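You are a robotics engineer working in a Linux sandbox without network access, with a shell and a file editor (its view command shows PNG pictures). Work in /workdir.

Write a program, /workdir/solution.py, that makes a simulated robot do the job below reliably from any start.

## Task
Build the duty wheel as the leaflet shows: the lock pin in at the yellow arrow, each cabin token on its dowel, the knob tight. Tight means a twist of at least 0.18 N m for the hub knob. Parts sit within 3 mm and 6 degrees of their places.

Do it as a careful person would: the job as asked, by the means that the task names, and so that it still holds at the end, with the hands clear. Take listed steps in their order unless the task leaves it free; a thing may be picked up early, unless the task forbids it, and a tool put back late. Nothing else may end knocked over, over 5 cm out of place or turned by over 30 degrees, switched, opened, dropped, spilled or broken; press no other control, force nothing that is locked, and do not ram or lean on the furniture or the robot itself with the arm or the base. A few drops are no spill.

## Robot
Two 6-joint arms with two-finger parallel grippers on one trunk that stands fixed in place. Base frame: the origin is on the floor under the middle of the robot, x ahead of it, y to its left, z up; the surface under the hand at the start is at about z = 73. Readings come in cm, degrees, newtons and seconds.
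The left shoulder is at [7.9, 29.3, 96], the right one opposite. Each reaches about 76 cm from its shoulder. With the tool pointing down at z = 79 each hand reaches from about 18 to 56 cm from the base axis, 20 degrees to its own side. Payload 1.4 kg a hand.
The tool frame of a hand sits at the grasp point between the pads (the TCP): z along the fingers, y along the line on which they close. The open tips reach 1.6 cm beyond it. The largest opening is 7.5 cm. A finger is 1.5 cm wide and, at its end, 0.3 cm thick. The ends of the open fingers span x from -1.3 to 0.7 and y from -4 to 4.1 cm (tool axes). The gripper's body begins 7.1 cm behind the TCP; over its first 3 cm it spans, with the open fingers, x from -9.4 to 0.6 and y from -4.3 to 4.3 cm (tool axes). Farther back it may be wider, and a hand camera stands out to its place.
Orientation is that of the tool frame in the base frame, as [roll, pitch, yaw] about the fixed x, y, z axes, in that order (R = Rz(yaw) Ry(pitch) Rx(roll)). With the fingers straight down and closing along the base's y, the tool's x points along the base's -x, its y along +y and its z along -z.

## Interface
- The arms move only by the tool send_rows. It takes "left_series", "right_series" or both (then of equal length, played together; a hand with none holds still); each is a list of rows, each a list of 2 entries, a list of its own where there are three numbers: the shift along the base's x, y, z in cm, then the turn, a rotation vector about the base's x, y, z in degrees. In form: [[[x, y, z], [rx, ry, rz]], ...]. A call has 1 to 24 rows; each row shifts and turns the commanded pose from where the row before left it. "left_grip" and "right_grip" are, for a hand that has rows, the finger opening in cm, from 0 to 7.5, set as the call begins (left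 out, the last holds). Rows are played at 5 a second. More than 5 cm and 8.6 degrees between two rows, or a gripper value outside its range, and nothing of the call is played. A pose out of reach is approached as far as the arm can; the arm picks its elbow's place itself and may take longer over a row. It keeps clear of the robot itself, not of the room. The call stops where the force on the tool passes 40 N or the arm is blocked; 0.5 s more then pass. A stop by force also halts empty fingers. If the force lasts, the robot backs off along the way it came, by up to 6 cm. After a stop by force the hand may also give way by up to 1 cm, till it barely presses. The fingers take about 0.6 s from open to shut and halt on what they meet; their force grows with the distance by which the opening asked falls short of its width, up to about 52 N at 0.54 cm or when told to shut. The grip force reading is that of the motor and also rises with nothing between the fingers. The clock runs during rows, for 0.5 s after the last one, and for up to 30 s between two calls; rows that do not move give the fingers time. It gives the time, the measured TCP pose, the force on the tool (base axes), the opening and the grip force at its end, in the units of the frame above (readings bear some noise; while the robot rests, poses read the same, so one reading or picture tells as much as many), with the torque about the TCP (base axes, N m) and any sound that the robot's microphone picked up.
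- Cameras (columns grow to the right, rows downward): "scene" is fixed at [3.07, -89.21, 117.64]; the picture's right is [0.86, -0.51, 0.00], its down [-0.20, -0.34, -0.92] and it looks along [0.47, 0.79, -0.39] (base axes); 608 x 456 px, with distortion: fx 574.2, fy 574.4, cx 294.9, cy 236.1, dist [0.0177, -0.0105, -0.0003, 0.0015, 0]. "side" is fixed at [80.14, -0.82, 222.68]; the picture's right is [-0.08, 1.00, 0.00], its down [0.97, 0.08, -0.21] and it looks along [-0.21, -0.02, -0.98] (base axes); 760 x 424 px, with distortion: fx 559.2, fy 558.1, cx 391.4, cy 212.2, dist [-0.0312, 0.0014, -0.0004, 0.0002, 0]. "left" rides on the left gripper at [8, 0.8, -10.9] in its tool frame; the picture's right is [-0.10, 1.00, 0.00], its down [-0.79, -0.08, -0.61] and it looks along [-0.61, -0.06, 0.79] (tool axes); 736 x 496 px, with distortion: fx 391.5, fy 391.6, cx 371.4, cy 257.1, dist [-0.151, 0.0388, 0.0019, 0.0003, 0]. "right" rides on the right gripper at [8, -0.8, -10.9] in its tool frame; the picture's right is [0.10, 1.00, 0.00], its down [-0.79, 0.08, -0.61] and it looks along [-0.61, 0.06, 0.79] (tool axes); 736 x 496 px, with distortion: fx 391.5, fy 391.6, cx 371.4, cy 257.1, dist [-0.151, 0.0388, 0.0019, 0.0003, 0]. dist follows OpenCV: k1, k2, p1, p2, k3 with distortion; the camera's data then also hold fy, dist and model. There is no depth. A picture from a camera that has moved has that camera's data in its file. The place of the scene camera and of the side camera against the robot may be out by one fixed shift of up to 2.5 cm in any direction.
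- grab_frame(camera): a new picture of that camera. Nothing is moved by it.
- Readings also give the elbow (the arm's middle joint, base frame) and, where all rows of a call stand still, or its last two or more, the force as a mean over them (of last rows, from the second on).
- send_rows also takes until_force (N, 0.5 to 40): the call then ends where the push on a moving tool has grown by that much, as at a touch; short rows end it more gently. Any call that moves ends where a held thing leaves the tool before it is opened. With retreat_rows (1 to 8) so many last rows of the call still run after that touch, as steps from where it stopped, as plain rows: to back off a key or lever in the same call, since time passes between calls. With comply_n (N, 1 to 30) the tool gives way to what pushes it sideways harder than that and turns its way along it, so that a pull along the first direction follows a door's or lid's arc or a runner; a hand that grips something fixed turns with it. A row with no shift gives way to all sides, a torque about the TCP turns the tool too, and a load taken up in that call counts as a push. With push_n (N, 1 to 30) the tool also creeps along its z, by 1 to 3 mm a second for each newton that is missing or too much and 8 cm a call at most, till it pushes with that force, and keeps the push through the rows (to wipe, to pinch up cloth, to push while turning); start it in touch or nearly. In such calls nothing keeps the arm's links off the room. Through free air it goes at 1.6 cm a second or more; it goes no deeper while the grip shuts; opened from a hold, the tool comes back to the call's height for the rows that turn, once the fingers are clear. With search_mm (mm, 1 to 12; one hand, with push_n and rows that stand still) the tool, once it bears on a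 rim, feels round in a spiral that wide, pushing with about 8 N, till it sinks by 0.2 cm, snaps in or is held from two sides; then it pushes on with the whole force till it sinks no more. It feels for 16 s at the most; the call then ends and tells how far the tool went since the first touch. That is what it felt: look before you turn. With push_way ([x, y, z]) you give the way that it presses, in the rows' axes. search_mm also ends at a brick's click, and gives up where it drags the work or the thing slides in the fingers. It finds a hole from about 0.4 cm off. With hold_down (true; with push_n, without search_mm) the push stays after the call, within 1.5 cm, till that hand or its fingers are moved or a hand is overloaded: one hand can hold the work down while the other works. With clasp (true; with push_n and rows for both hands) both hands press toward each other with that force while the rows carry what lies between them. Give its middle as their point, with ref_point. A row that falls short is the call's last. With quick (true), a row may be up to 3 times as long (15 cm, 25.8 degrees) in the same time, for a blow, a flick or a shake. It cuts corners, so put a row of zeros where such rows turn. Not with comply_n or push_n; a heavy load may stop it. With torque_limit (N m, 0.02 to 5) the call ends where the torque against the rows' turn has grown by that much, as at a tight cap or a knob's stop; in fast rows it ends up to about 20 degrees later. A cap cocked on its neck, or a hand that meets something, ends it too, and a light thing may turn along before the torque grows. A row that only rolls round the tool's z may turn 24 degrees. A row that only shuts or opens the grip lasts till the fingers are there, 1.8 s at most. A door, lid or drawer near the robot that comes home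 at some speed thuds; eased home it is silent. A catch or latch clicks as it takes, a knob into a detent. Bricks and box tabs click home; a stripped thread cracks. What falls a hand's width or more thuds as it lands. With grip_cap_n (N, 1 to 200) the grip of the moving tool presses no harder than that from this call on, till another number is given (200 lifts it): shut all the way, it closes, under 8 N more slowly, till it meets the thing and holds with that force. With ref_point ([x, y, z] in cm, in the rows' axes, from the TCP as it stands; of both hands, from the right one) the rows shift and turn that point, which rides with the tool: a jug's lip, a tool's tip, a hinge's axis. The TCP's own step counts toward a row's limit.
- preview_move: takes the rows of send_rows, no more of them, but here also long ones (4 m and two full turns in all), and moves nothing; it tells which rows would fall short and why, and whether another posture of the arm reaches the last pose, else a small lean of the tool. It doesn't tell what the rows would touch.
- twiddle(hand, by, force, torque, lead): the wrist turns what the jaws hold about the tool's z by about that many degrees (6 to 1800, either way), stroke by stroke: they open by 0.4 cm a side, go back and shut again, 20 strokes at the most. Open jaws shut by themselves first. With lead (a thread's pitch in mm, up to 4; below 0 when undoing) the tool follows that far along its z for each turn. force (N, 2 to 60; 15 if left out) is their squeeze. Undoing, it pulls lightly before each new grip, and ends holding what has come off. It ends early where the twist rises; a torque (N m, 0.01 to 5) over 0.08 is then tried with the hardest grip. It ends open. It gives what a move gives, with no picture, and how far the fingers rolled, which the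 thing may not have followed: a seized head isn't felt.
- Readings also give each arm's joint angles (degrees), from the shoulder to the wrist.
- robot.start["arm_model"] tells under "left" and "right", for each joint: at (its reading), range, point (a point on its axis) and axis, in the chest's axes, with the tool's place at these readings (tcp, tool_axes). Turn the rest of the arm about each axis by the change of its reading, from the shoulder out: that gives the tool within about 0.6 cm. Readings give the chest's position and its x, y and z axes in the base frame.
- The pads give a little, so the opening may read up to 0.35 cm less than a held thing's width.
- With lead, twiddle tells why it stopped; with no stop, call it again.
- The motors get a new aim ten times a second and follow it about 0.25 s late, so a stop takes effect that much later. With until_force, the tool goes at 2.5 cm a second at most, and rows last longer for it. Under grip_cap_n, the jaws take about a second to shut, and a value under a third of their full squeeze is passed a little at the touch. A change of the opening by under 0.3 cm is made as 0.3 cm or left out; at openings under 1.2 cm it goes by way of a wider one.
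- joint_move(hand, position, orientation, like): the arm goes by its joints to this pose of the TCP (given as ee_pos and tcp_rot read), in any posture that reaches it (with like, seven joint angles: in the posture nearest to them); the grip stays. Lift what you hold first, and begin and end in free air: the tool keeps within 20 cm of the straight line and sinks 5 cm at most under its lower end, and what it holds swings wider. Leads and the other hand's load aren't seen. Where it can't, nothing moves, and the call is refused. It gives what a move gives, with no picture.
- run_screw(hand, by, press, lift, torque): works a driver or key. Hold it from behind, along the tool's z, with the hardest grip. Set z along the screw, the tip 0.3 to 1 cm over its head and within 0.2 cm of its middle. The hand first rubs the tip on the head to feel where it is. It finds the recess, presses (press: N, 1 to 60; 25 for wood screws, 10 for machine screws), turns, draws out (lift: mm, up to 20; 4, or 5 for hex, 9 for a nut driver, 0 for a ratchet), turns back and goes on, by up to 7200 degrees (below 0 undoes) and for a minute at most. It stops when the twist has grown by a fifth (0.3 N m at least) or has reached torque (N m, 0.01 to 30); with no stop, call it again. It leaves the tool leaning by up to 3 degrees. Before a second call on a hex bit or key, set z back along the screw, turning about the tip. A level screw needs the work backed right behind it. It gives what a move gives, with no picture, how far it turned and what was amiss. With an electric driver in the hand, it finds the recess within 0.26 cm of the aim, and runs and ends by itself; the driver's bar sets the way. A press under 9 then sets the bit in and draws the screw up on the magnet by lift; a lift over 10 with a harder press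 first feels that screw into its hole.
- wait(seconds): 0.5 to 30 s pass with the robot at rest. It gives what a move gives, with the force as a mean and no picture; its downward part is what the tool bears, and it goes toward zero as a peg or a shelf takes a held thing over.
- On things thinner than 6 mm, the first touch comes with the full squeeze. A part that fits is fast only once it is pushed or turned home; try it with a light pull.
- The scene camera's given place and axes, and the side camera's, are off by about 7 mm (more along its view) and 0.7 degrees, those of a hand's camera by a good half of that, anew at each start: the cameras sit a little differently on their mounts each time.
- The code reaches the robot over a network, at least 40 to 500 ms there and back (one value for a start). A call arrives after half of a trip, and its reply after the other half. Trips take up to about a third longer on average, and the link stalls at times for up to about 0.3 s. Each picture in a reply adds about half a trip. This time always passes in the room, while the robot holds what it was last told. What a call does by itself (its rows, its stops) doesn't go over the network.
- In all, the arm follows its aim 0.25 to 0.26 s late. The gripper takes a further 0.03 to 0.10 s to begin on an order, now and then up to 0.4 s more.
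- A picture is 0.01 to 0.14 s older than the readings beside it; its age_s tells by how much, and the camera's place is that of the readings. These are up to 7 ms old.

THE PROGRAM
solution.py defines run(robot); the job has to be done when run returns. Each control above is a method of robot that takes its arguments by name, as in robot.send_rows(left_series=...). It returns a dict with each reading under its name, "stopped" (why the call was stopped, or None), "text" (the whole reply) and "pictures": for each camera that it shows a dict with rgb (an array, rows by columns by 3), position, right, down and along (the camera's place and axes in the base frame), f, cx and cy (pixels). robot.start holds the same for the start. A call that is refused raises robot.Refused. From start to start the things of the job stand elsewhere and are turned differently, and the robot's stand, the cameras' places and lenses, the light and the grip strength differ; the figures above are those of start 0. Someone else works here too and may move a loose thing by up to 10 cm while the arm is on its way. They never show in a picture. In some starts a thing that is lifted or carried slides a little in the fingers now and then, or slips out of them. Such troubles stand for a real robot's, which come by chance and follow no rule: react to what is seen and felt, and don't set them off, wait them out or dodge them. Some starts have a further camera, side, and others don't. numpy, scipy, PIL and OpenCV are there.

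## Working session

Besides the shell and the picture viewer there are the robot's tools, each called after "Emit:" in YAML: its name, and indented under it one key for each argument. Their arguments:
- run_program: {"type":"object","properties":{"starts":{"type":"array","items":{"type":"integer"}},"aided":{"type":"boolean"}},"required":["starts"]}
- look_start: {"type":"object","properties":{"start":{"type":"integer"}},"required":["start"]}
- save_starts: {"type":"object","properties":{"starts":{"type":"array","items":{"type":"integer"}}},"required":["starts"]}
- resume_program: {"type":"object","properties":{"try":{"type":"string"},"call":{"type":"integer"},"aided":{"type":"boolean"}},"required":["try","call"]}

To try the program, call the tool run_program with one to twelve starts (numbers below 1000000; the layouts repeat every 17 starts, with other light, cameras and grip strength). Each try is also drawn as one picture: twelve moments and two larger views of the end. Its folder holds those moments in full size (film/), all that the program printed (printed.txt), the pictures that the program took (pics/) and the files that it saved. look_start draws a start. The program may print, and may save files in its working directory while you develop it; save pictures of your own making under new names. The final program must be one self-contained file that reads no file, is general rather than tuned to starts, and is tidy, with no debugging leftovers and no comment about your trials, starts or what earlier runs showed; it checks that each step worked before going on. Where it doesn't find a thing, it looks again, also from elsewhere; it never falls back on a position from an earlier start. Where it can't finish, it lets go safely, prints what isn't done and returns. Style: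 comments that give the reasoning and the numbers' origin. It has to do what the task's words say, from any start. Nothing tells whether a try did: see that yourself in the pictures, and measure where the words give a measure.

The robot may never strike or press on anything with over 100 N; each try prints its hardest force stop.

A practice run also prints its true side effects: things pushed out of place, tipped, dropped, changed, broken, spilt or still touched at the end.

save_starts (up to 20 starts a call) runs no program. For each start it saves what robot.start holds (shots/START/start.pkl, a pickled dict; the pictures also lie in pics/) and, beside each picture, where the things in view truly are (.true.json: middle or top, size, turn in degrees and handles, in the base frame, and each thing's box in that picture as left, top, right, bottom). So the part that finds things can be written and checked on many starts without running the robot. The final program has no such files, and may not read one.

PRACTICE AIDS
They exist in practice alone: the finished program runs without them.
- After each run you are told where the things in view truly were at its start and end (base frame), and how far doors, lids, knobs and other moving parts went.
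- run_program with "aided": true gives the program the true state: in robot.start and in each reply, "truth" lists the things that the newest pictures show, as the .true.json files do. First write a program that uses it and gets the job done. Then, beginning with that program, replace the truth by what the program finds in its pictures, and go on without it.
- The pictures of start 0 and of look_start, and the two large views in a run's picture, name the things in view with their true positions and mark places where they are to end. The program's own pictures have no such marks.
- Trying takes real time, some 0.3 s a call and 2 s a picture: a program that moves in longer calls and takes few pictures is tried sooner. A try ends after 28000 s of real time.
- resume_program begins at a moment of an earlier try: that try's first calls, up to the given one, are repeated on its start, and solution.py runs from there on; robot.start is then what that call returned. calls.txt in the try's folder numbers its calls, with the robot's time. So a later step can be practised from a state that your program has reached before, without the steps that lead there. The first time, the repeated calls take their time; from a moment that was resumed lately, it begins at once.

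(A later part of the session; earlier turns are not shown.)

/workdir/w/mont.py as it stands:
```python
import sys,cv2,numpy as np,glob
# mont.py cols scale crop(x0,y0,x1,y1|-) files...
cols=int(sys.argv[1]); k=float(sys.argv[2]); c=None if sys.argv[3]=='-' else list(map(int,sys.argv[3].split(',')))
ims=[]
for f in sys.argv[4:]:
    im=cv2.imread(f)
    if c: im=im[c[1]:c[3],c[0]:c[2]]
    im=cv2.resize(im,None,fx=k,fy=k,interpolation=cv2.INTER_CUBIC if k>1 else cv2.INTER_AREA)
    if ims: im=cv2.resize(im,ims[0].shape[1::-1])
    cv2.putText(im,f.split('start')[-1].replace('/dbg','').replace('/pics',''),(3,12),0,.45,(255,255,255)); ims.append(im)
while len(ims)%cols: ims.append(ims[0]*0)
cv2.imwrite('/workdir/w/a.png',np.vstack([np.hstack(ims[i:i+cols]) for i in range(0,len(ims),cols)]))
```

```bash
cd /workdir && cat src/70_job.py w/harness.py w/e4.py w/build.sh
```

```text
# ------------------------------------------------------------------ the job

ORDER = ["spacer", "disc", "pin", *TOKENS, "collar", "knob"]
# Over the board's top: where each part's foot ends, and the top of the peg or hole that takes it.
SEAT = {**{name: 1.7 for name in TOKENS}, "spacer": 0.0, "disc": 0.9, "pin": -0.9, "collar": 3.3, "knob": 4.1}
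ENTRY = {**{name: 2.58 for name in TOKENS}, "spacer": 5.05, "disc": 5.05, "pin": 1.7, "collar": 5.05, "knob": 5.05}
STEP = 4.0  # where the stud's threaded end widens into its shank
# Spots (x, y) and yaws for the hand cameras, chosen so that their pictures together cover the table.
SWEEP = {"left": [(34, 22, 60), (46, 42, 60), (66, 30, 0), (34, 26, 0), (46, 14, -60), (46, 42, -90)],
         "right": [(66, -30, 60), (46, -42, 60), (46, -30, -60), (26, -30, -60), (50, -42, -90)]}


class Table:
    """What is known of the things on the table, and the looking that keeps it up to date."""

    def __init__(self, robot):
        self.robot = robot
        self.hands = [Hand(robot, "left"), Hand(robot, "right")]
        self.board, self.lost = None, False
        self.disc = Pose([0, 0, SEAT["disc"]])  # in the board's frame, once it is on the stud
        self.loose, self.built, self.dropped = {}, [], set()
        self.leaflet = None
        self.bare = np.zeros(GRID.shape[:2], bool)

    # ---- the first look round

    def survey(self):
        rough = find_board(fixed_view(self.robot.grab_frame(camera="scene")["pictures"]["scene"]))
        middle = rough.place if rough else np.array([50, 0, BOARD_TOP])  # else look straight ahead
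        shots, sightings = [], []
        self.hands[1].glide(PARK["right"])
        for hand in self.hands:
            places = [(middle, *angles) for angles in BOARD_VIEWS]
            places += [([x, y, TABLE], 40, yaw) for x, y, yaw in SWEEP[hand.side]]
            own = []
            for q in (viewpoint(hand, *place) for place in places):
                if q is not None:
                    hand.glide(q)
                    own.append(hand.look())
            hand.glide(PARK[hand.side])
            hand.find_lens([view.picture for view in own])
            hand.gain = hand.gain * np.median([table_gain(view) for view in own], axis=0)
            board = None
            for view in own:
                shots.append((hand, view.picture, view.read))
                view = hand.view_of(view.picture, view.read)
                seen = fit_board(view, board) if board else search_board(view)
                if seen and seen.share > 0.8 and seen.count > 200:
                    board = seen
                    sightings.append((hand, view.read, view.tool.inverse() * seen))
            if sum(entry[0] is hand for entry in sightings) < 3:
                raise Trouble(f"the {hand.side} camera did not find the board")
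        self.board, misses = calibrate(self.hands, sightings)
        trace("calibration", len(misses), (misses * ([0.1] * 3 + [0.2] * 3)).std(0), self.board.place, self.board.yaw)
        views = [hand.view_of(picture, read + hand.offsets) for hand, picture, read in shots]
        for name in ORDER:
            self.note_best(name, views)
        self.map_table(views)

    def note_best(self, name, views):
        """Believe the clearest and nearest sight of a part."""
        found = [(pose.score - 0.002 * norm(pose.place - view.place), pose) for view in views
                 for pose in self.spot(view, name)]
        if found:
            self.loose[name] = max(found, key=lambda entry: entry[0])[1]
        return bool(found)

    def spot(self, view, name):
        """Clear sights of a part; shadows, print and other things of its colour score 0.6 at most."""
        found = []
        for level in (TABLE, BOARD_TOP, BOARD_TOP + SEAT["blue"])[:3 if name in self.dropped else 1]:
            poses = [spot_disc(view, level)] if name == "disc" else spot_parts(view, name, level)
            found += [pose for pose in poses if pose and pose.score > 0.72 and self.level_at(pose.place) == level]
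        return sorted(found, key=lambda pose: -pose.score)

    def level_at(self, place):
        across = self.board.local(place)[:2]
        if "disc" in self.built and norm(across) < 10:
            return BOARD_TOP + SEAT["blue"]
        return BOARD_TOP if np.abs(across).max() < 15 else TABLE

    def refresh(self, view):
        """Someone may have moved the loose parts: note those that are now seen elsewhere nearby."""
        for name, last in self.loose.items():
            for pose in self.spot(view, name)[:1]:
                if 2 < norm((pose.place - last.place)[:2]) < 16 and norm(pose.place - view.place) < 45:
                    trace("moved", name, last.place, pose.place)
                    self.loose[name] = pose

    def search(self, name, near):
        """Look for a part round the given place, then over the whole table."""
        spots = []
        if near is not None:
            hand = self.nearest_first(near)[0]
            rounds = [(0, 0, 0), (-8, 0, 0), (8, 0, 0), (0, 0, 70), (0, 0, -70)]
            spots += [(hand, [near[0] + x, near[1] + y, TABLE], 34, yaw) for x, y, yaw in rounds]
        for hand in self.hands[::-1 if name in ("disc", "pin") else 1]:
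            spots += [(hand, [x, y, TABLE], 40, yaw) for x, y, yaw in SWEEP[hand.side]]
            spots += [(hand, self.board.place, 34, yaw) for yaw in (50, -50)]
        for hand, *spot in spots:
            view = self.overlook(hand, *spot)
            if view:
                keep("search " + name, view)
                self.refresh(view)
                if self.note_best(name, [view]):
                    return
        raise Trouble(f"the {name} is nowhere to be seen")

    def map_table(self, views):
        """Where the table is bare, and where the leaflet stands: the largest white patch beside the board."""
        count, paper, table = np.zeros((3, *GRID.shape[:2]))
        for view in views:
            white, seen = view.plan(view.mask("paper"), TABLE)
            count += seen
            paper += seen * white
            table += seen * view.plan(view.mask("table"), TABLE)[0]
        self.bare = table > 0.5 * count + 0.1
        white = (paper > 0.4 * count + 0.1) & (table < 0.2 * count)
        white &= np.linalg.norm(GRID[..., :2] - self.board.place[:2], axis=-1) < 45
        if "disc" in self.loose:
            white &= np.linalg.norm(GRID[..., :2] - self.loose["disc"].place[:2], axis=-1) > 12
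        _, labels, stats, _ = cv2.connectedComponentsWithStats(
            cv2.morphologyEx(np.uint8(white), cv2.MORPH_OPEN, np.ones((3, 3))))
        if len(stats) > 1:
            cells = GRID[labels == 1 + stats[1:, cv2.CC_STAT_AREA].argmax()]
            self.leaflet = Solid(cells, TABLE + 27, taper=0.3)  # it leans back

    def clear_spots(self, name):
        """Bare places in easy reach where a part can be set down for a new grip."""
        radius = PROFILE[name][0][0] + 2.5
        size = 2 * int(radius / CELL) + 1
        bare = cv2.erode(np.uint8(self.bare), cv2.getStructuringElement(cv2.MORPH_ELLIPSE, (size, size)))
        places = GRID[::4, ::4][bare[::4, ::4] > 0] + TABLE * UP
        solids = [solid for solid in self.solids(name) if solid not in BODY]
        places = [place for place in places if place[0] > 26 and min(solid.gap(place[None] - UP) for solid in solids) > 0
                  and np.abs(self.board.local(place)[:2]).max() > 15 + radius
                  and all(norm(place - pose.place) > radius + PROFILE[other][0][0] + 1
                          for other, pose in self.loose.items() if other != name)]
        spots = []
        for place in sorted(places, key=lambda place: max(norm(place - shoulder) for shoulder in SHOULDER.values())):
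            if all(norm(place - other) > 7 for other in spots):
                spots.append(place)
        return spots[:8]

    # ---- the wheel as it grows

    def seat(self, name):
        """Where a part's foot belongs, in the board's frame."""
        middle = self.disc.at(dowel_of(name)) if name in TOKENS else self.disc.at(LOCK) if name == "pin" else (0, 0)
        return np.array([middle[0], middle[1], SEAT[name]])

    def solids(self, but=None):
        corners = self.board.at([[x, y, 0] for x in (-15, 15) for y in (-15, 15)])
        solids = BODY + [Solid(corners, BOARD_TOP - 0.3)] + [self.leaflet] * (self.leaflet is not None)
        if but not in ("spacer", "disc", "collar", "knob"):
            solids.append(round_solid(self.board, STUD))
        poses = {**self.loose, **{name: self.board * Pose(self.seat(name)) for name in self.built}}
        for name, pose in poses.items():
            if name == "disc":
                solids += [round_solid(pose, HUB)] * (but not in ("disc", "collar"))
                solids += [round_solid(pose, [(10, 0.5)])] * (but != "disc")
            elif name != but:
                solids.append(round_solid(pose, PROFILE[name]))
        return solids

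    def wheel_marks(self, view, pose):
        """Marks of the board and marks of the disc with its tokens, each less those that nearer things hide."""
        hidden, upper = np.zeros_like(view.hidden), []
        parts = {name: PROFILE[name] for name in self.built}
        if "disc" in parts:
            del parts["spacer"]
            parts["disc"] = HUB + [(0.4, 4.15)]  # with the stud
        for name in sorted(parts, key=lambda name: norm(pose.at(self.seat(name)) - view.place)):
            seat = Pose(self.seat(name))
            if name in TOKENS:
                upper += [marks.moved(seat).without(view, pose, hidden) for marks in part_marks(view, pose * seat, name)]
            if name == "disc":
                upper += [marks.moved(self.disc).without(view, pose, hidden) for marks in hub_marks(view, pose * self.disc)]
            hidden = np.maximum(hidden, grown(silhouette(view, pose * seat, parts[name]), 3))
        if "disc" in parts:
            disc = pose * self.disc
            upper += [marks.moved(self.disc).without(view, pose, hidden)
                      for marks in mounted_rim_marks(view, disc) + face_marks(view, disc)]
            hidden = np.maximum(hidden, grown(silhouette(view, disc, PROFILE["disc"]), 3))
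        return [marks.without(view, pose, hidden) for marks in board_marks(view, pose)], upper

    def locate(self, view, covered=None, touched=False):
        """Fit the wheel to a view.  In the pose returned, seat() gives the true places of pegs and holes."""
        pose = board = fit(view, self.board, lambda pose: sum(self.wheel_marks(view, pose), []),
                           [0.6, 0.6, 0.25, 0.4, 0.4, 1.5], (14, 9, 6, 4, 2.5, 2), covered)
        if "disc" in self.built:  # it has two degrees of play on the pin, and tips by three under a touch
            pose = fit(view, board, lambda pose: self.wheel_marks(view, pose)[1],
                       [0.2] * 3 + [2] * 3 if touched else [0.1, 0.1, 0.05, 0.2, 0.2, 2], (18, 12, 8, 5, 3, 2), covered)
        keep("wheel", view, pose)
        if pose.share < 0.5 or pose.count < 30:
            self.lost = True
            raise Trouble("the board is not where it was")
        if board.share > 0.7:
            self.board = Pose([*board.place[:2], BOARD_TOP], rot_z(board.yaw))
        return pose

    def overlook(self, hand, place, distance, yaw=0.0):
        """A view of a place from a comfortable distance; None if this hand cannot get one."""
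        q = viewpoint(hand, place, distance, yaw)
        if q is None:
            return None
        self.give_way_to(hand)
        self.travel(hand, q)
        return hand.look()

    def find_wheel(self):
        """Look for the board anew, from farther off."""
        for distance, yaw in ((36, 0), (34, 50), (34, -50), (44, 0)):
            for hand in self.nearest_first(self.board.place):
                view = self.overlook(hand, self.board.place, distance, yaw)
                pose = view and search_board(view, None if "disc" not in self.built else view.mask("cream"))
                if pose and pose.count > 100:
                    self.board = Pose([*pose.place[:2], BOARD_TOP], rot_z(pose.yaw))
                    self.lost = False
                    return
        raise Trouble("the board is nowhere to be seen")

    # ---- getting about

    def nearest_first(self, place):
        return sorted(self.hands, key=lambda hand: norm(place - SHOULDER[hand.side]))

    def park(self, hand):
        if np.abs(hand.q - PARK[hand.side]).max() > 8:
            self.travel(hand, PARK[hand.side])

    def travel(self, hand, q, opening=None, load=None, but=None):
        """Glide to q, by way of poses drawn up toward the parked one if the straight way is not clear."""
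        points = hand_points(max(hand.opening, opening or 0))
        if load is not None:
            points = np.vstack([points, load])
        solids = self.solids(but) + [slab(0, 99, TABLE + 2.8)]  # with the pin's holder, which is not looked for

        def room(path):
            return min(solid.gap(Pose(*forward(hand.side, q)).at(points)) for q in path for solid in solids)

        def drawn_up(q, share):
            return q + share * (PARK[hand.side] - q) * [0, 1, 1, 1, 1, 0]

        wanted, paths = min(2.0, room([hand.q, q]) - 0.3), []
        for share in (0, 0.12, 0.25, 0.5, 1):
            stops = [hand.q, drawn_up(hand.q, share), drawn_up(q, share), q] if share else [hand.q, q]
            path = [step for a, b in zip(stops, stops[1:]) for step in joint_path(hand.side, a, b)]
            paths.append((room(path), path))
            if paths[-1][0] > wanted:
                break
        hand.follow(max(paths, key=lambda entry: entry[0])[1], opening)

    def give_way_to(self, hand):
        self.park(self.hands[1 - self.hands.index(hand)])


# ======== development harness
import pickle, os, sys, time, traceback
np.set_printoptions(precision=2, suppress=True, linewidth=200)
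class Proxy:
    calls=0; t=0; log=None; pics=0
    def __init__(s,robot): Proxy.robot=robot; s.start=robot.start; s.Refused=robot.Refused
    def __getattr__(s,n):
        if n.startswith('__'): raise AttributeError(n)
        f=getattr(Proxy.robot,n)
        def call(**k):
            r=f(**k); Proxy.calls+=1; Proxy.t=r.get('t',Proxy.t)
            if n=='grab_frame': Proxy.pics+=1
            if r.get('truth'): TRUTH.update({t['name']:t for t in r['truth']})
            return r
        return call
    def __reduce__(s): return (_proxy,())
TRUTH={}
def _proxy(): return Proxy.me
def trace(*a):
    if Proxy.log is None: Proxy.log=open('trace.txt','w')
    f=lambda x: f'{x:.2f}' if isinstance(x,(float,np.floating)) else str(x)
    print(f'[{Proxy.calls} {Proxy.t:.0f}s]',*map(f,a),file=Proxy.log,flush=True)
def keep(tag,v,*poses):
    if Proxy.log is None: return
    os.makedirs('dbg',exist_ok=True)
    if not hasattr(v,'dbg'):
        v.dbg=np.ascontiguousarray(np.uint8(v.rgb.clip(0,255))[:,:,::-1]); v.tag=f'{Proxy.calls:04d}'
        cs,_=cv2.findContours(np.uint8(v.hidden>.5),cv2.RETR_LIST,cv2.CHAIN_APPROX_NONE); cv2.drawContours(v.dbg,cs,-1,(0,200,200),1)
        pickle.dump(dict(pic=v.picture,place=v.place,axes=v.axes,tool=(v.tool.place,v.tool.axes),hidden=np.packbits(v.hidden>.5),gain=v.gain),open(f'dbg/{v.tag}.pkl','wb')) if SAVE_RAW else None
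    for q in poses:
        if q is None or not hasattr(q,'rows'): continue
        for r,m in zip(q.rows,q.miss):
            x,y=np.int32(r[3:5]+.5); cv2.rectangle(v.dbg,(int(x),int(y)),(int(x)+1,int(y)),(0,255,0) if r[7] and abs(m)<1.2 else (0,0,255) if r[7] else (255,0,0),-1)
    v.txt=getattr(v,'txt',0)+1; cv2.putText(v.dbg,f'{v.tag} {tag}',(5,495-14*v.txt),0,.45,(255,255,255))
    cv2.imwrite(f'dbg/{v.tag}.jpg',v.dbg,[cv2.IMWRITE_JPEG_QUALITY,93])
SAVE_RAW=True
def checkpoint(job,tag):
    for h in job.hands: h.reply={k:v for k,v in h.reply.items() if k not in('pictures','truth')}
    def dump(o):
        if isinstance(o,Pose): return ('P',o.place,o.axes)
        if isinstance(o,(Hand,Solid,Grasp)): return ('O',type(o).__name__,{k:dump(v) for k,v in o.__dict__.items() if k!='robot' and k!='hand'})
        if isinstance(o,dict): return {k:dump(v) for k,v in o.items()}
        if isinstance(o,list): return [dump(v) for v in o]
        return o
    pickle.dump((Proxy.calls,dump({k:v for k,v in job.__dict__.items() if k!='robot'})),open(f'state_{tag}.pkl','wb')); trace('CHECKPOINT',tag)
def restore(cls,robot,path):
    def load(o):
        if isinstance(o,tuple) and len(o)==3 and isinstance(o[0],str) and o[0]=='P': return Pose(o[1],o[2])
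        if isinstance(o,tuple) and len(o)==3 and isinstance(o[0],str) and o[0]=='O':
            x=object.__new__(globals()[o[1]]); x.__dict__.update(load(o[2]))
            if o[1]=='Hand': x.robot=robot
            return x
        if isinstance(o,dict): return {k:load(v) for k,v in o.items()}
        if isinstance(o,list): return [load(v) for v in o]
        return o
    Proxy.calls,d=pickle.load(open(path,'rb')); job=cls(robot) if robot is not None and False else object.__new__(cls)
    job.__dict__.update(load(d)); job.robot=robot
    return job
def guarded(f):
    def run(robot):
        robot=Proxy.me=Proxy(robot)
        try: f(robot)
        except Exception as e:
            trace('CRASH',traceback.format_exc()); print('CRASH',e)
    return run


@guarded
def run(robot):
    job=Job(robot); job.survey()
    trace({n:p.place for n,p in job.loose.items()})
    try: job.build()
    except Trouble as e: trace('GIVE UP',e); print('GIVE UP',e); return
    for hand in job.hands: job.park(hand)
    trace('FINISHED')
#!/bin/bash
# usage: build.sh [dev file]  -> solution.py (with harness) ; always writes w/sol.py
cd /workdir
cat src/[0-9]*.py w/harness.py > w/sol.py
if [ -n "$1" ]; then cat w/sol.py "$@" > solution.py; fi
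python -m py_compile w/sol.py solution.py
```

```bash
cd /workdir && cat w/mock.py; grep -n -A45 "===== collar" /tmp/mock/11/trace.txt | cut -c1-220 | head -80
```

```text
"""Crude stand-in for the robot, only for catching logic errors offline."""
import sys,os,runpy,pickle,json,glob,time
import numpy as np, cv2
sys.path.insert(0,'/workdir/w')
import sol as S
from sol import Pose,forward,inverse,turn,turn_of,rot_z,lathe,PROFILE,TOKENS,UP,Rotation,norm,wrap
NAMES={'duty board':'board','spacer ring':'spacer','brass collar':'collar','dowel disc':'disc','lock pin':'pin','hub knob':'knob','pin holder':'holder',**{f'{c} cabin token':c for c in TOKENS}}
RGB=dict(blue=(35,55,100),yellow=(170,130,15),red=(130,28,18),green=(35,90,38),purple=(75,40,85),orange=(170,75,12),spacer=(38,30,22),knob=(36,30,24),collar=(90,52,8),pin=(140,32,24))
class Refused(Exception): pass
class Mock:
    Refused=Refused
    def __init__(s,n,trouble=0):
        s.rng=np.random.default_rng(n); s.st=pickle.load(open(f'/workdir/shots/{n%17}/start.pkl','rb')); s.P={}; s.t=0; s.trouble=trouble; s.events=[]
        for f in glob.glob(f'/workdir/shots/{n%17}/pics/*.true.json'):
            for t in json.load(open(f))['things']: s.P[NAMES[t['name']]]=Pose([*t['centre'][:2],t['foot_top_z'][0]],rot_z(t['yaw']))
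        s.P['board'].place[2]=74.4; s.first={k:Pose(v.place,v.axes) for k,v in s.P.items()}; s.A={}; s.turns=0
        class R: start=s.st
        for h in('left','right'):
            q=S.Hand(R,h).read; s.A[h]=dict(q=q,cmd=forward(h,q),off=s.rng.normal(0,1,6),w=7.5,held=None,lens=S.lens_mount(h)[0]+s.rng.normal(0,.3,3))
        s.start={**s.reply(),'pictures':{c:s.picture(c) for c in('scene','left','right')}}
    def tool(s,h,q=None): return Pose(*forward(h,(s.A[h]['q'] if q is None else q)+s.A[h]['off']))
    def reply(s):
        r=dict(stopped=None,text='',t=s.t)
        for h,a in s.A.items():
            q=a['q']; g=1 if h=='right' else -1; p,R=forward(h,q)
            r.update({h+'_ee_pos':p.round(2).tolist(),h+'_tcp_rot':Rotation.from_matrix(R).as_euler('xyz',degrees=True).round(1).tolist(),h+'_joint angles':np.round([g*q[0],q[1],0,q[2],q[3],90-g*q[4],-g*q[5]],1).tolist(),
                h+'_grip_width':round(a['w'],2),h+'_grasp_force':35. if a['held'] or a['w']<.1 else 0.,h+'_ft_force':[0,0,0],h+'_wrist_torque':[0,0,getattr(s,'T',0)],h+'_mean force':[0,0,0]})
        return r
    def on(s,n): return norm(s.P[n].place[:2]-s.P['board'].place[:2])<.3 and s.P[n].place[2]<79.4
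    def support(s,n,p):
        B=s.P['board']; D=s.P['disc']; d=norm(p[:2]-B.place[:2]); top=74.4+.9*(n!='spacer' and s.on('spacer'))
        if n in TOKENS or n=='pin':
            if norm(p[:2]-D.place[:2])<10:
                for peg in ([D.at(S.dowel_of(k)) for k in TOKENS] if n!='pin' else [D.at(S.LOCK)]):
                    e=norm(p[:2]-peg[:2]); inside=s.P[n].place[2]<D.place[2]+(1.6 if n!='pin' else .7)
                    if e<.17 or (inside and e<.9):
                        if n!='pin': return D.place[2]+.8,peg
                        return (73.5 if norm(p[:2]-B.at(S.LOCK)[:2])<.3 else 74.4),peg
                    if e<2.3 and n!='pin': return D.place[2]+1.68,None
                return D.place[2]+.8,None
        elif d<.16 or (s.P[n].place[2]<79.35 and d<.9):
            z=dict(spacer=74.4,disc=top,collar=77.7,knob=max(79.2-.125*s.turns/360,78.5))[n]; return z,B.place
        elif d<PROFILE[n][0][0]+.3: return 79.45,None
        return (74.4 if np.abs(B.local(p)[:2]).max()<15 else 73.),None
    def gap(s,h,q):
        a=s.A[h]; T=s.tool(h,q); g=T.at(S.FINGER[3]*[1,0,1])[2]-73
        if a['held']:
            n,H=a['held']; p=T.at(H.place); g=min(g,p[2]-s.support(n,p)[0])
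        return g
    def step(s,h):
        a=s.A[h]; qc=inverse(h,*a['cmd'])
        if qc is None: s.events.append('out of reach'); return
        e=qc-a['q']; d=np.where(e>0,S.FRICTION[1],S.FRICTION[-1])*s.rng.normal(1,.04,6)
        m=np.sign(e)*np.maximum(np.abs(e)-d,0); q=a['q']+m*np.where(np.abs(m)>1,.9,.6); g0=s.gap(h,a['q'])
        for _ in range(3):
            g=s.gap(h,q)
            if g>=min(g0,0)-1e-3 or g<-3: break
            J=S.jacobian(h,q+a['off'],S.TIP); q=q+np.linalg.solve(J+1e-6*np.eye(6),[0,0,min(g0,0)-g,0,0,0])
        a['q']=q
        if a['w']<.1 and not a['held']:
            tip=s.tool(h).at(S.TIP); old=a.get('tip',tip); a['tip']=tip
            for n in TOKENS+['spacer','collar','knob']:
                if norm(old[:2]-s.P[n].place[:2])<PROFILE[n][0][0] and tip[2]<s.P[n].place[2]+S.HEIGHT[n]: s.P[n].place[:2]+=(tip-old)[:2]
        if a['held']:
            n,H=a['held']; new=s.tool(h)*H
            if n=='knob' and s.on('knob'):
                dy=wrap(s.P[n].yaw-new.yaw)
                if s.turns+dy>2000 and dy>0: s.events.append('knob tight'); s.T=.45; a['held']=(n,s.tool(h).inverse()*Pose(new.place,s.P[n].axes)); return
                s.turns+=dy
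            s.P[n]=new
            if s.trouble and new.place[2]>77 and not s.on(n) and s.rng.random()<.002*s.trouble:
                if s.rng.random()<.4: s.events.append('drop '+n); s.drop(h); a['w']=0
                else: s.events.append('slip '+n); H.place+=s.rng.normal(0,.25,3)*[1,0,1]
    def drop(s,h):
        n,_=s.A[h]['held']; s.A[h]['held']=None; p=s.P[n].place.copy(); z,peg=s.support(n,p)
        if peg is not None: p[:2]=peg[:2]
        s.P[n]=Pose([*p[:2],z],rot_z(s.P[n].yaw))
    def grip(s,h,w):
        a=s.A[h]; T=s.tool(h)
        if a['held']:
            if w>a['w']+.1: s.drop(h); a['w']=w
            return
        for n,P in s.P.items():
            if n in('board','holder'): continue
            W=S.Grasp.SIZES[n][0]; lo,hi={'disc':(.8,2.4),'pin':(2.6,5.5)}.get(n,(0,PROFILE[n][-1][1])); tip=T.at(S.TIP); c=T.local([*P.place[:2],tip[2]])
            if w<W<a['w']+.1 and abs(c[0])<1 and abs(c[2]-1.6)<1 and abs(c[1])<(a['w']-W)/2+.15 and lo-.1<tip[2]-P.place[2]<hi+.2:
                H=T.inverse()*P; H.place[1]-=c[1]; a['held']=(n,H); a['w']=W-.1; s.P[n]=T*H; return
        a['w']=w
    def send_rows(s,**k):
        for h in s.A:
            rows=k.get(h+'_series')
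            if rows is None: continue
            if not 1<=len(rows)<=24 or any(norm(r[0])>5 or norm(r[1])>8.6 for r in rows): raise Refused('rows')
            if h+'_grip' in k: s.grip(h,k[h+'_grip'])
            a=s.A[h]
            for d,w in rows: a['cmd']=(a['cmd'][0]+d,turn(w)@a['cmd'][1]); s.step(h)
            s.step(h); s.step(h); s.step(h); n=len(rows)
        s.t+=n/5+.8
        return s.reply()
    def joint_move(s,hand,position,orientation,like=None):
        s.A[hand]['cmd']=(np.array(position),Rotation.from_euler('xyz',orientation,degrees=True).as_matrix()); s.step(hand); return s.reply()
    def wait(s,seconds): s.t+=seconds; return s.reply()
    def grab_frame(s,camera): s.t+=.4; return dict(pictures={camera:s.picture(camera)},t=s.t)
    def picture(s,c):
        pic=dict(s.st['pictures'][c]); h,w=pic['rgb'].shape[:2]
        if c=='scene': v=S.View(pic,np.array(pic['position']),np.c_[pic['right'],pic['down'],pic['along']])
        else: T=s.tool(c); v=S.View(pic,T.at(s.A[c]['lens']),T.axes@S.lens_mount(c)[1])
        im=np.zeros((h*2,w*2,3),np.uint8); im[:]=(125,100,65)
        def poly(X,col,hull=True,dense=1):
            X=np.array(X,float)
            if dense>1: X=np.vstack([np.linspace(a,b,dense,endpoint=False) for a,b in zip(X,np.roll(X,-1,0))])
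            z=(X-v.place)@v.axes[:,2]; X=X[z>.8]
            if len(X)<3: return
            p=np.int32((v.project(X)*2+.5)*16)
            cv2.fillPoly(im,[cv2.convexHull(p) if hull else p],col,cv2.LINE_8,4)
        B=s.P['board']; F=s.first['board'].place; sq=np.array([[15,15,0],[-15,15,0],[-15,-15,0],[15,-15,0.]]); x=F[0]+21
        poly([[x,F[1]-21,73],[x,F[1]+21,73],[x+14,F[1]+21,99],[x+14,F[1]-21,99]],(190,185,175),False,20)
        for a,b in zip(sq,np.roll(sq,-1,0)): poly(B.at([a,b,b-[0,0,1.4],a-[0,0,1.4]]),(25,38,30),False,30)
        poly(B.at(sq),(45,65,52),False,30); poly(B.at([[0,10.42,0],[1.8,14.38,0],[-1.8,14.38,0]]),(190,145,25))
        for k in range(6):
            Q=rot_z(60*k); poly(B.at(S.circle(.6,0,16,(Q@S.LOCK)[:2])[0]),(18,22,18))
            if k: poly(B.at(np.array([[.08,10.26,0],[.08,14.6,0],[-.08,14.6,0],[-.08,10.26,0]])@Q.T),(190,180,150))
        items=[]
        def add(X,col,extra=(),bias=0): items.append((norm(X.mean(0)-v.place)+bias,X,col,extra))
        D=s.P['disc']
        if s.on('spacer') and s.P['spacer'].place[2]<74.7: poly(s.P['spacer'].at(lathe(PROFILE['spacer'])),RGB['spacer'])
        top=max([0]+[s.P[n].place[2]+dz-74.4 for n,dz in(('spacer',.9),('disc',2.4),('collar',.8),('knob',2.2)) if s.on(n)])
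        def disc():
            for a in range(0,360,5): poly(D.at([rot_z(a+d)@[10,0,z] for d in(0,5) for z in(0,.8)]),(95,85,68))
            poly(D.at(S.circle(10,.8,180)[0]),(205,180,140),False); poly(D.at(S.circle(1.04,.8,24,S.LOCK[:2])[0]),(160,40,30)); poly(D.at(S.circle(.6,.8,24,S.LOCK[:2])[0]),(50,45,35))
            for n in TOKENS: poly(D.at(lathe(S.DOWEL,S.dowel_of(n)[:2])),(160,115,70))
            add(D.at(lathe(S.HUB)),(170,120,72),[(D.at(S.circle(.54,2.4,20)[0]),(40,28,15))],1)
        if D.place[2]<78: disc()
        if top<5. and D.place[2]<78: add(B.at(lathe([(.45,top),(.4,5.05)])),(70,80,65),bias=-1)
        for n,P in s.P.items():
            if n=='holder': add(P.at([[x,y,z] for x in(-3,3) for y in(-2.5,2.5) for z in(0,3.2)]),(62,32,16),bias=3)
            elif n in RGB and not(n=='spacer' and s.on(n) and P.place[2]<74.7):
                add(P.at(lathe(PROFILE[n])),RGB[n],[(P.at(S.circle(.54,PROFILE[n][-1][1],20)[0]),(20,16,10))] if n in('spacer','collar') else ())
                if n=='pin' and P.place[2]+2.5>(D.place[2]+.8 if norm(P.place[:2]-D.place[:2])<10 else 0): add(P.at(lathe([(.45,max(0,D.place[2]+.8-P.place[2]) if norm(P.place[:2]-D.place[:2])<10 else 0),(.45,2.6)])),(85,72,50),bias=3)
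        if D.place[2]>=78:
            for _,X,col,ex in sorted(items,key=lambda i:-i[0]): poly(X,col)
            items.clear(); disc()
        for _,X,col,ex in sorted(items,key=lambda i:-i[0]):
            poly(X,col)
            for e in ex: poly(*e)
        if c!='scene':
            C=np.vstack([S.FINGER[::-1],[[.4,2.6,-4.8],[.4,2.7,-6.5],[.4,-.1,-6.5],[-8,0,-6.5]]])
            for g in(1,-1):
                for idx in([1,2,3,4],[0,1,4,5,8],[0,5,6,7,8,9]): poly(T.at((C+[0,s.A[c]['w']/2,0])*[1,g,1])[idx],(40,38,38))
            im[2*int(v.project(T.at([.4,0,-5.6]))[1]):]=(40,38,38)
        pic['rgb']=np.uint8((cv2.resize(im,(w,h),interpolation=cv2.INTER_AREA)+s.rng.normal(0,1.5,(h,w,3))).clip(0,255)); return pic
    def report(s):
        B=s.P['board']; bad=[]
        for n in S.ORDER:
            want=np.r_[(S.dowel_of(n) if n in TOKENS else S.LOCK if n=='pin' else np.zeros(3))[:2],S.SEAT[n]]
            if norm(B.local(s.P[n].place)-want)>.3: bad.append(n)
        ev={e:s.events.count(e) for e in s.events}
        return f't={s.t:.0f} not placed: {bad} events {ev}'
if __name__=='__main__':
    tr=int(os.environ.get('TR',0))
    for n in map(int,sys.argv[1:]):
        os.makedirs(f'/tmp/mock/{n}',exist_ok=True); os.chdir(f'/tmp/mock/{n}'); os.system('rm -rf dbg'); m=Mock(n,tr); t=time.time()
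        runpy.run_path('/workdir/solution.py')['run'](m); print(n,m.report(),f'real {time.time()-t:.0f}s',flush=True)
135:[236 438s] ===== collar 0.98 right 25 54.96 25.10 None
136-[239 448s] far [33.38  8.82 73.09] 1.00
137-[241 452s] near [33.37  8.82 73.06] 1.00 miss [-0.01  0.02 -0.07] J3 96
138-[243 456s] near [33.37  8.84 73.04] 1.00 miss [0.02 0.01 0.  ] J3 96
139-[244 458s] grip 2.70 35.00
140-[247 464s]   held [-0.01  0.   -0.  ] up [-0.27 -0.44] 0.54 32
141-[247 464s]   at [-0.07 -0.12  4.52] lean 0.66 wheel [57.34 -5.87 74.4 ] 0.09 0.99 699 F [0, 0, 0] J3 48
142-[249 468s]   held [ 0.33 -0.01 -0.96] up [-1.58 -8.88] 0.88 50
143-[249 468s]   at [-0.66 -0.31  3.13] lean 8.43 wheel [57.34 -5.87 74.39] 0.07 1.00 722 F [0, 0, 0] J3 49
144-[249 468s] TROUBLE a place is out of reach
145-[252 473s]   held [ 0.    0.   -0.03] up [-0.49 -0.  ] 1.00 59
146-[258 486s] CHECKPOINT collar2
147:[258 486s] ===== collar 1.00 right 30 54.82 25.17 None
148-[260 488s] far [33.37  8.85 73.07] 1.00
149-[262 492s] near [33.38  8.84 73.05] 1.00 miss [ 0.   -0.01 -0.02] J3 103
150-[264 496s] near [33.38  8.85 73.04] 1.00 miss [-0.01  0.01 -0.01] J3 103
151-[265 498s] grip 2.70 35.00
152-[268 504s]   held [ 0.02 -0.   -0.02] up [-0.   -0.06] 0.59 34
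153-[268 504s]   at [-0.01 -0.04  4.5 ] lean 0.06 wheel [57.33 -5.88 74.39] 0.07 0.99 649 F [0, 0, 0] J3 61
154-[270 507s]   held [ 0.48  0.13 -0.6 ] up [ 1.44 -3.  ] 0.80 51
155-[270 507s]   at [-0.67 -0.18  2.69] lean 3.32 wheel [57.34 -5.88 74.38] 0.03 0.99 722 F [0, 0, 0] J3 64
156-[272 511s]   held [ 0.43  0.18 -0.82] up [ 1.28 -6.62] 0.76 48
157-[272 511s]   at [-0.09  0.01  2.68] lean 3.58 wheel [57.35 -5.87 74.39] 0.03 0.99 717 F [0, 0, 0] J3 52
158-[274 515s]   held [ 0.6   0.19 -1.49] up [  0.05 -12.74] 0.60 38
159-[274 515s]   at [0.46 0.21 2.35] lean 8.30 wheel [57.36 -5.87 74.39] 0.05 0.99 673 F [0, 0, 0] J3 40
160-[274 515s] MISSED
161-[276 519s]   held [ 0.6   0.24 -1.28] up [ 1.03 -9.58] 0.79 53
162-[276 519s]   at [0.37 0.22 2.74] lean 3.76 wheel [57.36 -5.86 74.4 ] 0.06 0.99 657 F [0, 0, 0] J3 34
163-[276 519s] TROUBLE a place is out of reach
164-[279 525s]   held [ 0.04 -0.   -0.04] up [0.06 0.15] 1.00 58
165-[285 537s] CHECKPOINT collar3
166:[285 537s] ===== collar 1.17 right 35 54.81 25.17 None
167-[287 540s] far [33.4   8.85 73.06] 1.00
168-[289 543s] near [33.4   8.86 73.03] 1.00 miss [ 0.04  0.02 -0.02] J3 109
169-[291 547s] near [33.4   8.86 73.02] 1.00 miss [-0.02 -0.01 -0.01] J3 110
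170-[292 549s] grip 2.70 35.00
171-[295 555s]   held [ 0.11  0.01 -0.14] up [-0.14  0.22] 0.54 32
172-[295 555s]   at [-0.65 -0.34  3.9 ] lean 1.36 wheel [57.33 -5.88 74.38] 0.04 0.99 723 F [0, 0, 0] J3 73
173-[297 559s]   held [ 0.03 -0.   -0.02] up [-0.22 -0.16] 0.55 32
174-[297 559s]   at [0.13 0.04 2.36] lean 0.33 wheel [57.31 -5.88 74.39] 0.03 0.99 743 F [0, 0, 0] J3 74
175-[299 563s]   held [ 0.79  0.09 -0.98] up [ 1.9  -4.02] 0.82 55
176-[299 563s]   at [-0.96 -0.34  2.13] lean 4.98 wheel [57.32 -5.88 74.38] 0.03 1.00 726 F [0, 0, 0] J3 75
177-[299 563s] MISSED
178-[301 567s]   held [ 0.47  0.04 -0.68] up [1.47 1.49] 0.62 38
179-[301 567s]   at [0.39 0.12 2.38] lean 2.71 wheel [57.33 -5.88 74.37] 0.05 0.98 713 F [0, 0, 0] J3 69
180-[303 571s]   held [ 0.21  0.   -0.32] up [0.26 1.54] 0.68 41
181-[303 571s]   at [0.44 0.17 2.34] lean 1.47 wheel [57.32 -5.88 74.38] 0.04 0.99 748 F [0, 0, 0] J3 74
182-[305 575s]   held [ 0.06 -0.02 -0.13] up [-0.49  1.9 ] 0.58 33
183-[305 575s]   at [0.22 0.08 2.35] lean 0.97 wheel [57.31 -5.88 74.38] 0.06 0.99 744 F [0, 0, 0] J3 76
184-[307 578s]   held [ 0.   -0.02 -0.01] up [-0.71  0.87] 0.60 35
185-[307 578s]   at [0.09 0.03 2.39] lean 1.03 wheel [57.32 -5.89 74.39] 0.03 0.99 741 F [0, 0, 0] J3 78
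186-[309 583s]   held [ 0.84  0.1  -1.01] up [ 1.23 -6.1 ] 0.74 51
187-[309 583s]   at [-1.01 -0.34  2.09] lean 7.82 wheel [57.32 -5.88 74.38] 0.02 1.00 719 F [0, 0, 0] J3 77
188-[309 583s] MISSED
189-[311 586s]   held [ 0.54  0.06 -0.79] up [1.26 1.59] 0.63 39
190-[311 586s]   at [ 0.34 -0.05  2.45] lean 2.53 wheel [57.33 -5.88 74.39] 0.03 0.99 713 F [0, 0, 0] J3 71
191-[313 590s]   held [ 0.37  0.03 -0.56] up [0.66 2.09] 0.63 37
192-[313 590s]   at [ 0.29 -0.07  2.4 ] lean 0.88 wheel [57.32 -5.88 74.38] 0.04 0.99 744 F [0, 0, 0] J3 74
193-[315 594s]   held [ 0.16  0.   -0.24] up [0.12 1.2 ] 0.63 37
194-[315 594s]   at [ 0.34 -0.02  2.29] lean 1.11 wheel [57.33 -5.88 74.38] 0.05 0.99 747 F [0, 0, 0] J3 76
195-[317 598s]   held [ 0.14  0.   -0.21] up [-0.2   1.28] 0.60 35
196-[317 598s]   at [ 0.05 -0.15  2.49] lean 0.38 wheel [57.33 -5.88 74.38] 0.03 0.99 744 F [0, 0, 0] J3 76
197-[319 602s]   held [ 1.05  0.15 -1.27] up [ 1.74 -6.85] 0.69 50
198-[319 602s]   at [-1.07 -0.51  2.17] lean 9.01 wheel [57.32 -5.88 74.38] 0.01 1.00 722 F [0, 0, 0] J3 77
199-[319 602s] MISSED
200-[321 606s]   held [ 1.09  0.13 -1.58] up [2.4  2.25] 0.60 40
201-[321 606s]   at [-0.22  0.03  2.65] lean 3.34 wheel [57.32 -5.88 74.38] 0.07 0.99 665 F [0, 0, 0] J3 70
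202-[323 610s]   held [ 0.92  0.1  -1.36] up [2.45 2.93] 0.59 37
203-[323 610s]   at [0.25 0.27 2.36] lean 0.70 wheel [57.33 -5.88 74.38] 0.05 0.99 665 F [0, 0, 0] J3 71
204-[325 613s]   held [ 0.9   0.07 -1.3 ] up [2.22 2.08] 0.56 36
205-[325 613s]   at [0.1  0.17 2.47] lean 0.92 wheel [57.32 -5.88 74.38] 0.06 0.99 671 F [0, 0, 0] J3 73
206-[327 618s]   held [ 0.94  0.02 -1.68] up [ 2.19 -1.82] 0.73 45
207-[327 618s]   at [-0.16  0.06  1.2 ] lean 4.02 wheel [57.32 -5.89 74.38] 0.04 1.00 717 F [0, 0, 0] J3 73
208-[329 620s]   held [ 1.08  0.04 -2.3 ] up [ 2.27 -0.87] 0.54 30
209-[329 620s]   at [-0.04  0.1   0.94] lean 3.73 wheel [57.33 -5.89 74.38] 0.05 1.00 707 F [0, 0, 0] J3 72
210-[331 622s]   held [ 1.81 -0.11 -2.56] up [1.52 0.26] 0.59 44
211-[331 622s]   at [-1.19 -0.58 -1.02] lean 1.21 wheel [57.32 -5.88 74.38] 0.04 0.98 646 F [0, 0, 0] J3 72
```

```bash
cd /workdir && python w/mont.py 2 1.5 180,120,560,400 /tmp/mock/11/dbg/0247.jpg /tmp/mock/11/dbg/0249.jpg /tmp/mock/11/dbg/0270.jpg /tmp/mock/11/dbg/0299.jpg; ls runs/021*/ | head -30; grep -A30 "===== collar" runs/021*/trace.txt | cut -c1-200 | head -70
```

```text
runs/021_start4/:
calls.txt
dbg
film
film.png
pics
printed.txt
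solution.py
state_blue.pkl
state_collar.pkl
state_disc.pkl
state_green.pkl
state_knob.pkl
state_orange.pkl
state_pin.pkl
state_purple.pkl
state_red.pkl
state_spacer.pkl
state_yellow.pkl
trace.txt

runs/021_start7/:
calls.txt
dbg
film
film.png
pics
printed.txt
solution.py
state_blue.pkl
runs/021_start4/trace.txt:[260 466s] ===== collar 1.22 right 35 54.85 21.31 None
runs/021_start4/trace.txt-[262 470s] far [41.71 20.04 73.61] 1.00
runs/021_start4/trace.txt-[264 473s] near [41.61 20.15 73.53] 0.99 miss [0.11 0.16 0.02]
runs/021_start4/trace.txt-[266 477s] near [41.61 20.22 73.51] 0.99 miss [-0.18  0.1  -0.31]
runs/021_start4/trace.txt-[268 481s] near [41.63 20.18 73.52] 0.98 miss [ 0.08 -0.02  0.18]
runs/021_start4/trace.txt-[270 484s] near [41.6  20.2  73.52] 1.00 miss [-0.22 -0.   -0.32]
runs/021_start4/trace.txt-[272 488s] near [41.59 20.16 73.53] 1.00 miss [-0.33 -0.02 -0.33]
runs/021_start4/trace.txt-[274 492s] near [41.61 20.2  73.5 ] 0.98 miss [0.4  0.05 0.13]
runs/021_start4/trace.txt-[275 494s] grip 2.67 44.10
runs/021_start4/trace.txt-[278 499s]   held [-0.37  0.01  0.08] up [-0.7  -1.25] 0.96 51
runs/021_start4/trace.txt-[278 499s]   at [-0.22 -0.41  4.26] lean 0.69 wheel [ 53.08 -11.56  74.49] 0.69 0.97 629 F [3.5, 1.0, -0.4]
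runs/021_start4/trace.txt-[280 503s]   held [-0.38  0.    0.1 ] up [-0.69 -1.48] 0.83 44
runs/021_start4/trace.txt-[280 503s]   at [-0.04 -0.3   2.29] lean 0.24 wheel [ 52.87 -11.29  74.31] 0.42 0.99 730 F [-0.5, 0.9, 0.0]
runs/021_start4/trace.txt-[282 507s]   held [-0.38  0.01  0.1 ] up [-0.9  -1.41] 0.90 47
runs/021_start4/trace.txt-[282 507s]   at [-0.02  0.01  0.74] lean 0.22 wheel [ 52.87 -11.29  74.33] 0.41 0.98 734 F [-0.2, 0.0, 1.8]
runs/021_start4/trace.txt-[284 509s]   held [-0.15 -0.04 -0.58] up [-1.04 -6.2 ] 0.79 41
runs/021_start4/trace.txt-[284 509s]   at [-0.5  -0.21  0.47] lean 5.21 wheel [ 52.96 -11.53  74.29] 0.31 0.97 719 F [-1.2, -0.9, 3.6]
runs/021_start4/trace.txt-[286 511s]   held [-0.26 -0.01 -0.28] up [-1.04 -8.06] 0.59 32
runs/021_start4/trace.txt-[286 511s]   at [-0.27 -0.12  0.35] lean 1.42 wheel [ 52.95 -11.52  74.25] 0.26 0.97 742 F [-7.0, -1.4, 6.1]
runs/021_start4/trace.txt-[286 511s] ROCK
runs/021_start4/trace.txt-[288 516s]   held [-0.39 -0.    0.04] up [-0.44 -7.97] 0.65 35
runs/021_start4/trace.txt-[288 516s]   at [-0.03 -0.03  0.14] lean 0.87 wheel [ 52.96 -11.37  74.39] 0.46 0.97 737 F [0.6, -0.8, 3.2]
runs/021_start4/trace.txt-[292 520s] done [0.02 0.01 0.13] 0.90 ray [ 0.61  0.29 -0.74]
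runs/021_start4/trace.txt-[292 520s] CHECKPOINT knob
runs/021_start4/trace.txt-[292 520s] ===== knob 1.42 left 40 -10.65 -41.40 None
runs/021_start4/trace.txt-[295 528s] far [57.79 20.01 72.65] 0.87
runs/021_start4/trace.txt-[297 532s] near [57.83 20.32 72.58] 0.82 miss [0.21 0.21 0.06]
runs/021_start4/trace.txt-[299 536s] near [57.84 20.34 72.58] 0.72 miss [-0.03 -0.1   0.05]
runs/021_start4/trace.txt-[300 537s] grip 3.27 43.20
runs/021_start4/trace.txt-[303 543s]   held [ 0.01 -0.01 -0.12] up [-0.27  0.04] 0.94 79
runs/021_start4/trace.txt-[303 543s]   at [-0.27  0.35  3.65] lean 0.72 wheel [ 52.88 -11.84  74.42] 0.37 0.95 589 F [-3.7, 3.7, -0.3]
--
runs/021_start7/trace.txt:[245 436s] ===== collar 0.28 left 8 -5.34 -31.46 None
runs/021_start7/trace.txt-[247 439s] far [39.71 27.2  72.93] 1.00
runs/021_start7/trace.txt-[249 443s] near [39.65 27.27 72.81] 0.98 miss [ 0.02  0.14 -0.03]
runs/021_start7/trace.txt-[251 447s] near [39.65 27.28 72.79] 0.98 miss [ 0.02 -0.    0.01]
runs/021_start7/trace.txt-[252 448s] grip 2.66 44.20
runs/021_start7/trace.txt-[255 454s]   held [ 0.05  0.   -0.12] up [-0.71  1.95] 0.95 56
runs/021_start7/trace.txt-[255 454s]   at [-0.04 -0.28  5.19] lean 1.83 wheel [47.35  4.65 74.31] 0.80 0.95 631 F [-4.0, 2.7, -0.5]
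runs/021_start7/trace.txt-[257 458s]   held [ 0.01  0.01 -0.07] up [-0.27  1.  ] 0.95 56
runs/021_start7/trace.txt-[257 458s]   at [ 0.16 -0.14  2.66] lean 1.56 wheel [47.34  4.68 74.3 ] 0.76 0.93 659 F [0.4, -0.5, 1.3]
runs/021_start7/trace.txt-[259 462s]   held [-0.04  0.01  0.  ] up [-0.57 -0.13] 0.93 56
runs/021_start7/trace.txt-[259 462s]   at [ 0.07 -0.01  0.67] lean 1.28 wheel [47.28  4.71 74.31] 0.75 0.88 663 F [-0.7, -1.7, 1.2]
runs/021_start7/trace.txt-[261 465s]   held [-0.05  0.01  0.  ] up [-0.63  0.18] 0.95 58
runs/021_start7/trace.txt-[261 465s]   at [-0.06  0.01  0.05] lean 0.30 wheel [47.17  4.6  74.33] 0.75 0.87 664 F [-3.6, 2.5, 0.8]
runs/021_start7/trace.txt-[265 470s] done [ 0.02 -0.04  0.09] 0.85 ray [ 0.4  -0.29 -0.87]
runs/021_start7/trace.txt-[265 470s] CHECKPOINT knob
runs/021_start7/trace.txt-[265 470s] ===== knob 0.65 left 15 16.58 -31.73 None
runs/021_start7/trace.txt-[267 474s] far [56.6  45.23 72.95] 0.77
runs/021_start7/trace.txt-[269 478s] near [56.55 45.37 72.89] 0.73 miss [-0.03  0.15 -0.22]
runs/021_start7/trace.txt-[271 482s] near [56.54 45.36 72.92] 0.62 miss [-0.01 -0.07  0.08]
runs/021_start7/trace.txt-[272 484s] grip 3.28 44.40
runs/021_start7/trace.txt-[275 490s]   held [-0.02  0.01 -0.09] up [-1.15 -0.21] 0.85 72
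runs/021_start7/trace.txt-[275 490s]   at [-0.1  -0.31  3.66] lean 1.53 wheel [47.33  4.5  74.51] 1.05 0.96 589 F [4.1, -3.2, -1.0]
runs/021_start7/trace.txt-[277 493s]   held [-0.05  0.01 -0.09] up [-1.12 -2.64] 0.85 73
runs/021_start7/trace.txt-[277 493s]   at [-0.   -0.12  1.77] lean 2.25 wheel [47.34  4.7  74.3 ] 0.78 0.94 619 F [-0.3, -0.2, 1.1]
runs/021_start7/trace.txt-[279 497s]   held [-0.07  0.02 -0.19] up [ -0.85 -11.5 ] 0.98 84
runs/021_start7/trace.txt-[279 497s]   at [-0.16  0.08  1.02] lean 8.72 wheel [47.31  4.71 74.23] 0.68 0.92 639 F [-0.6, 0.3, 9.1]
```

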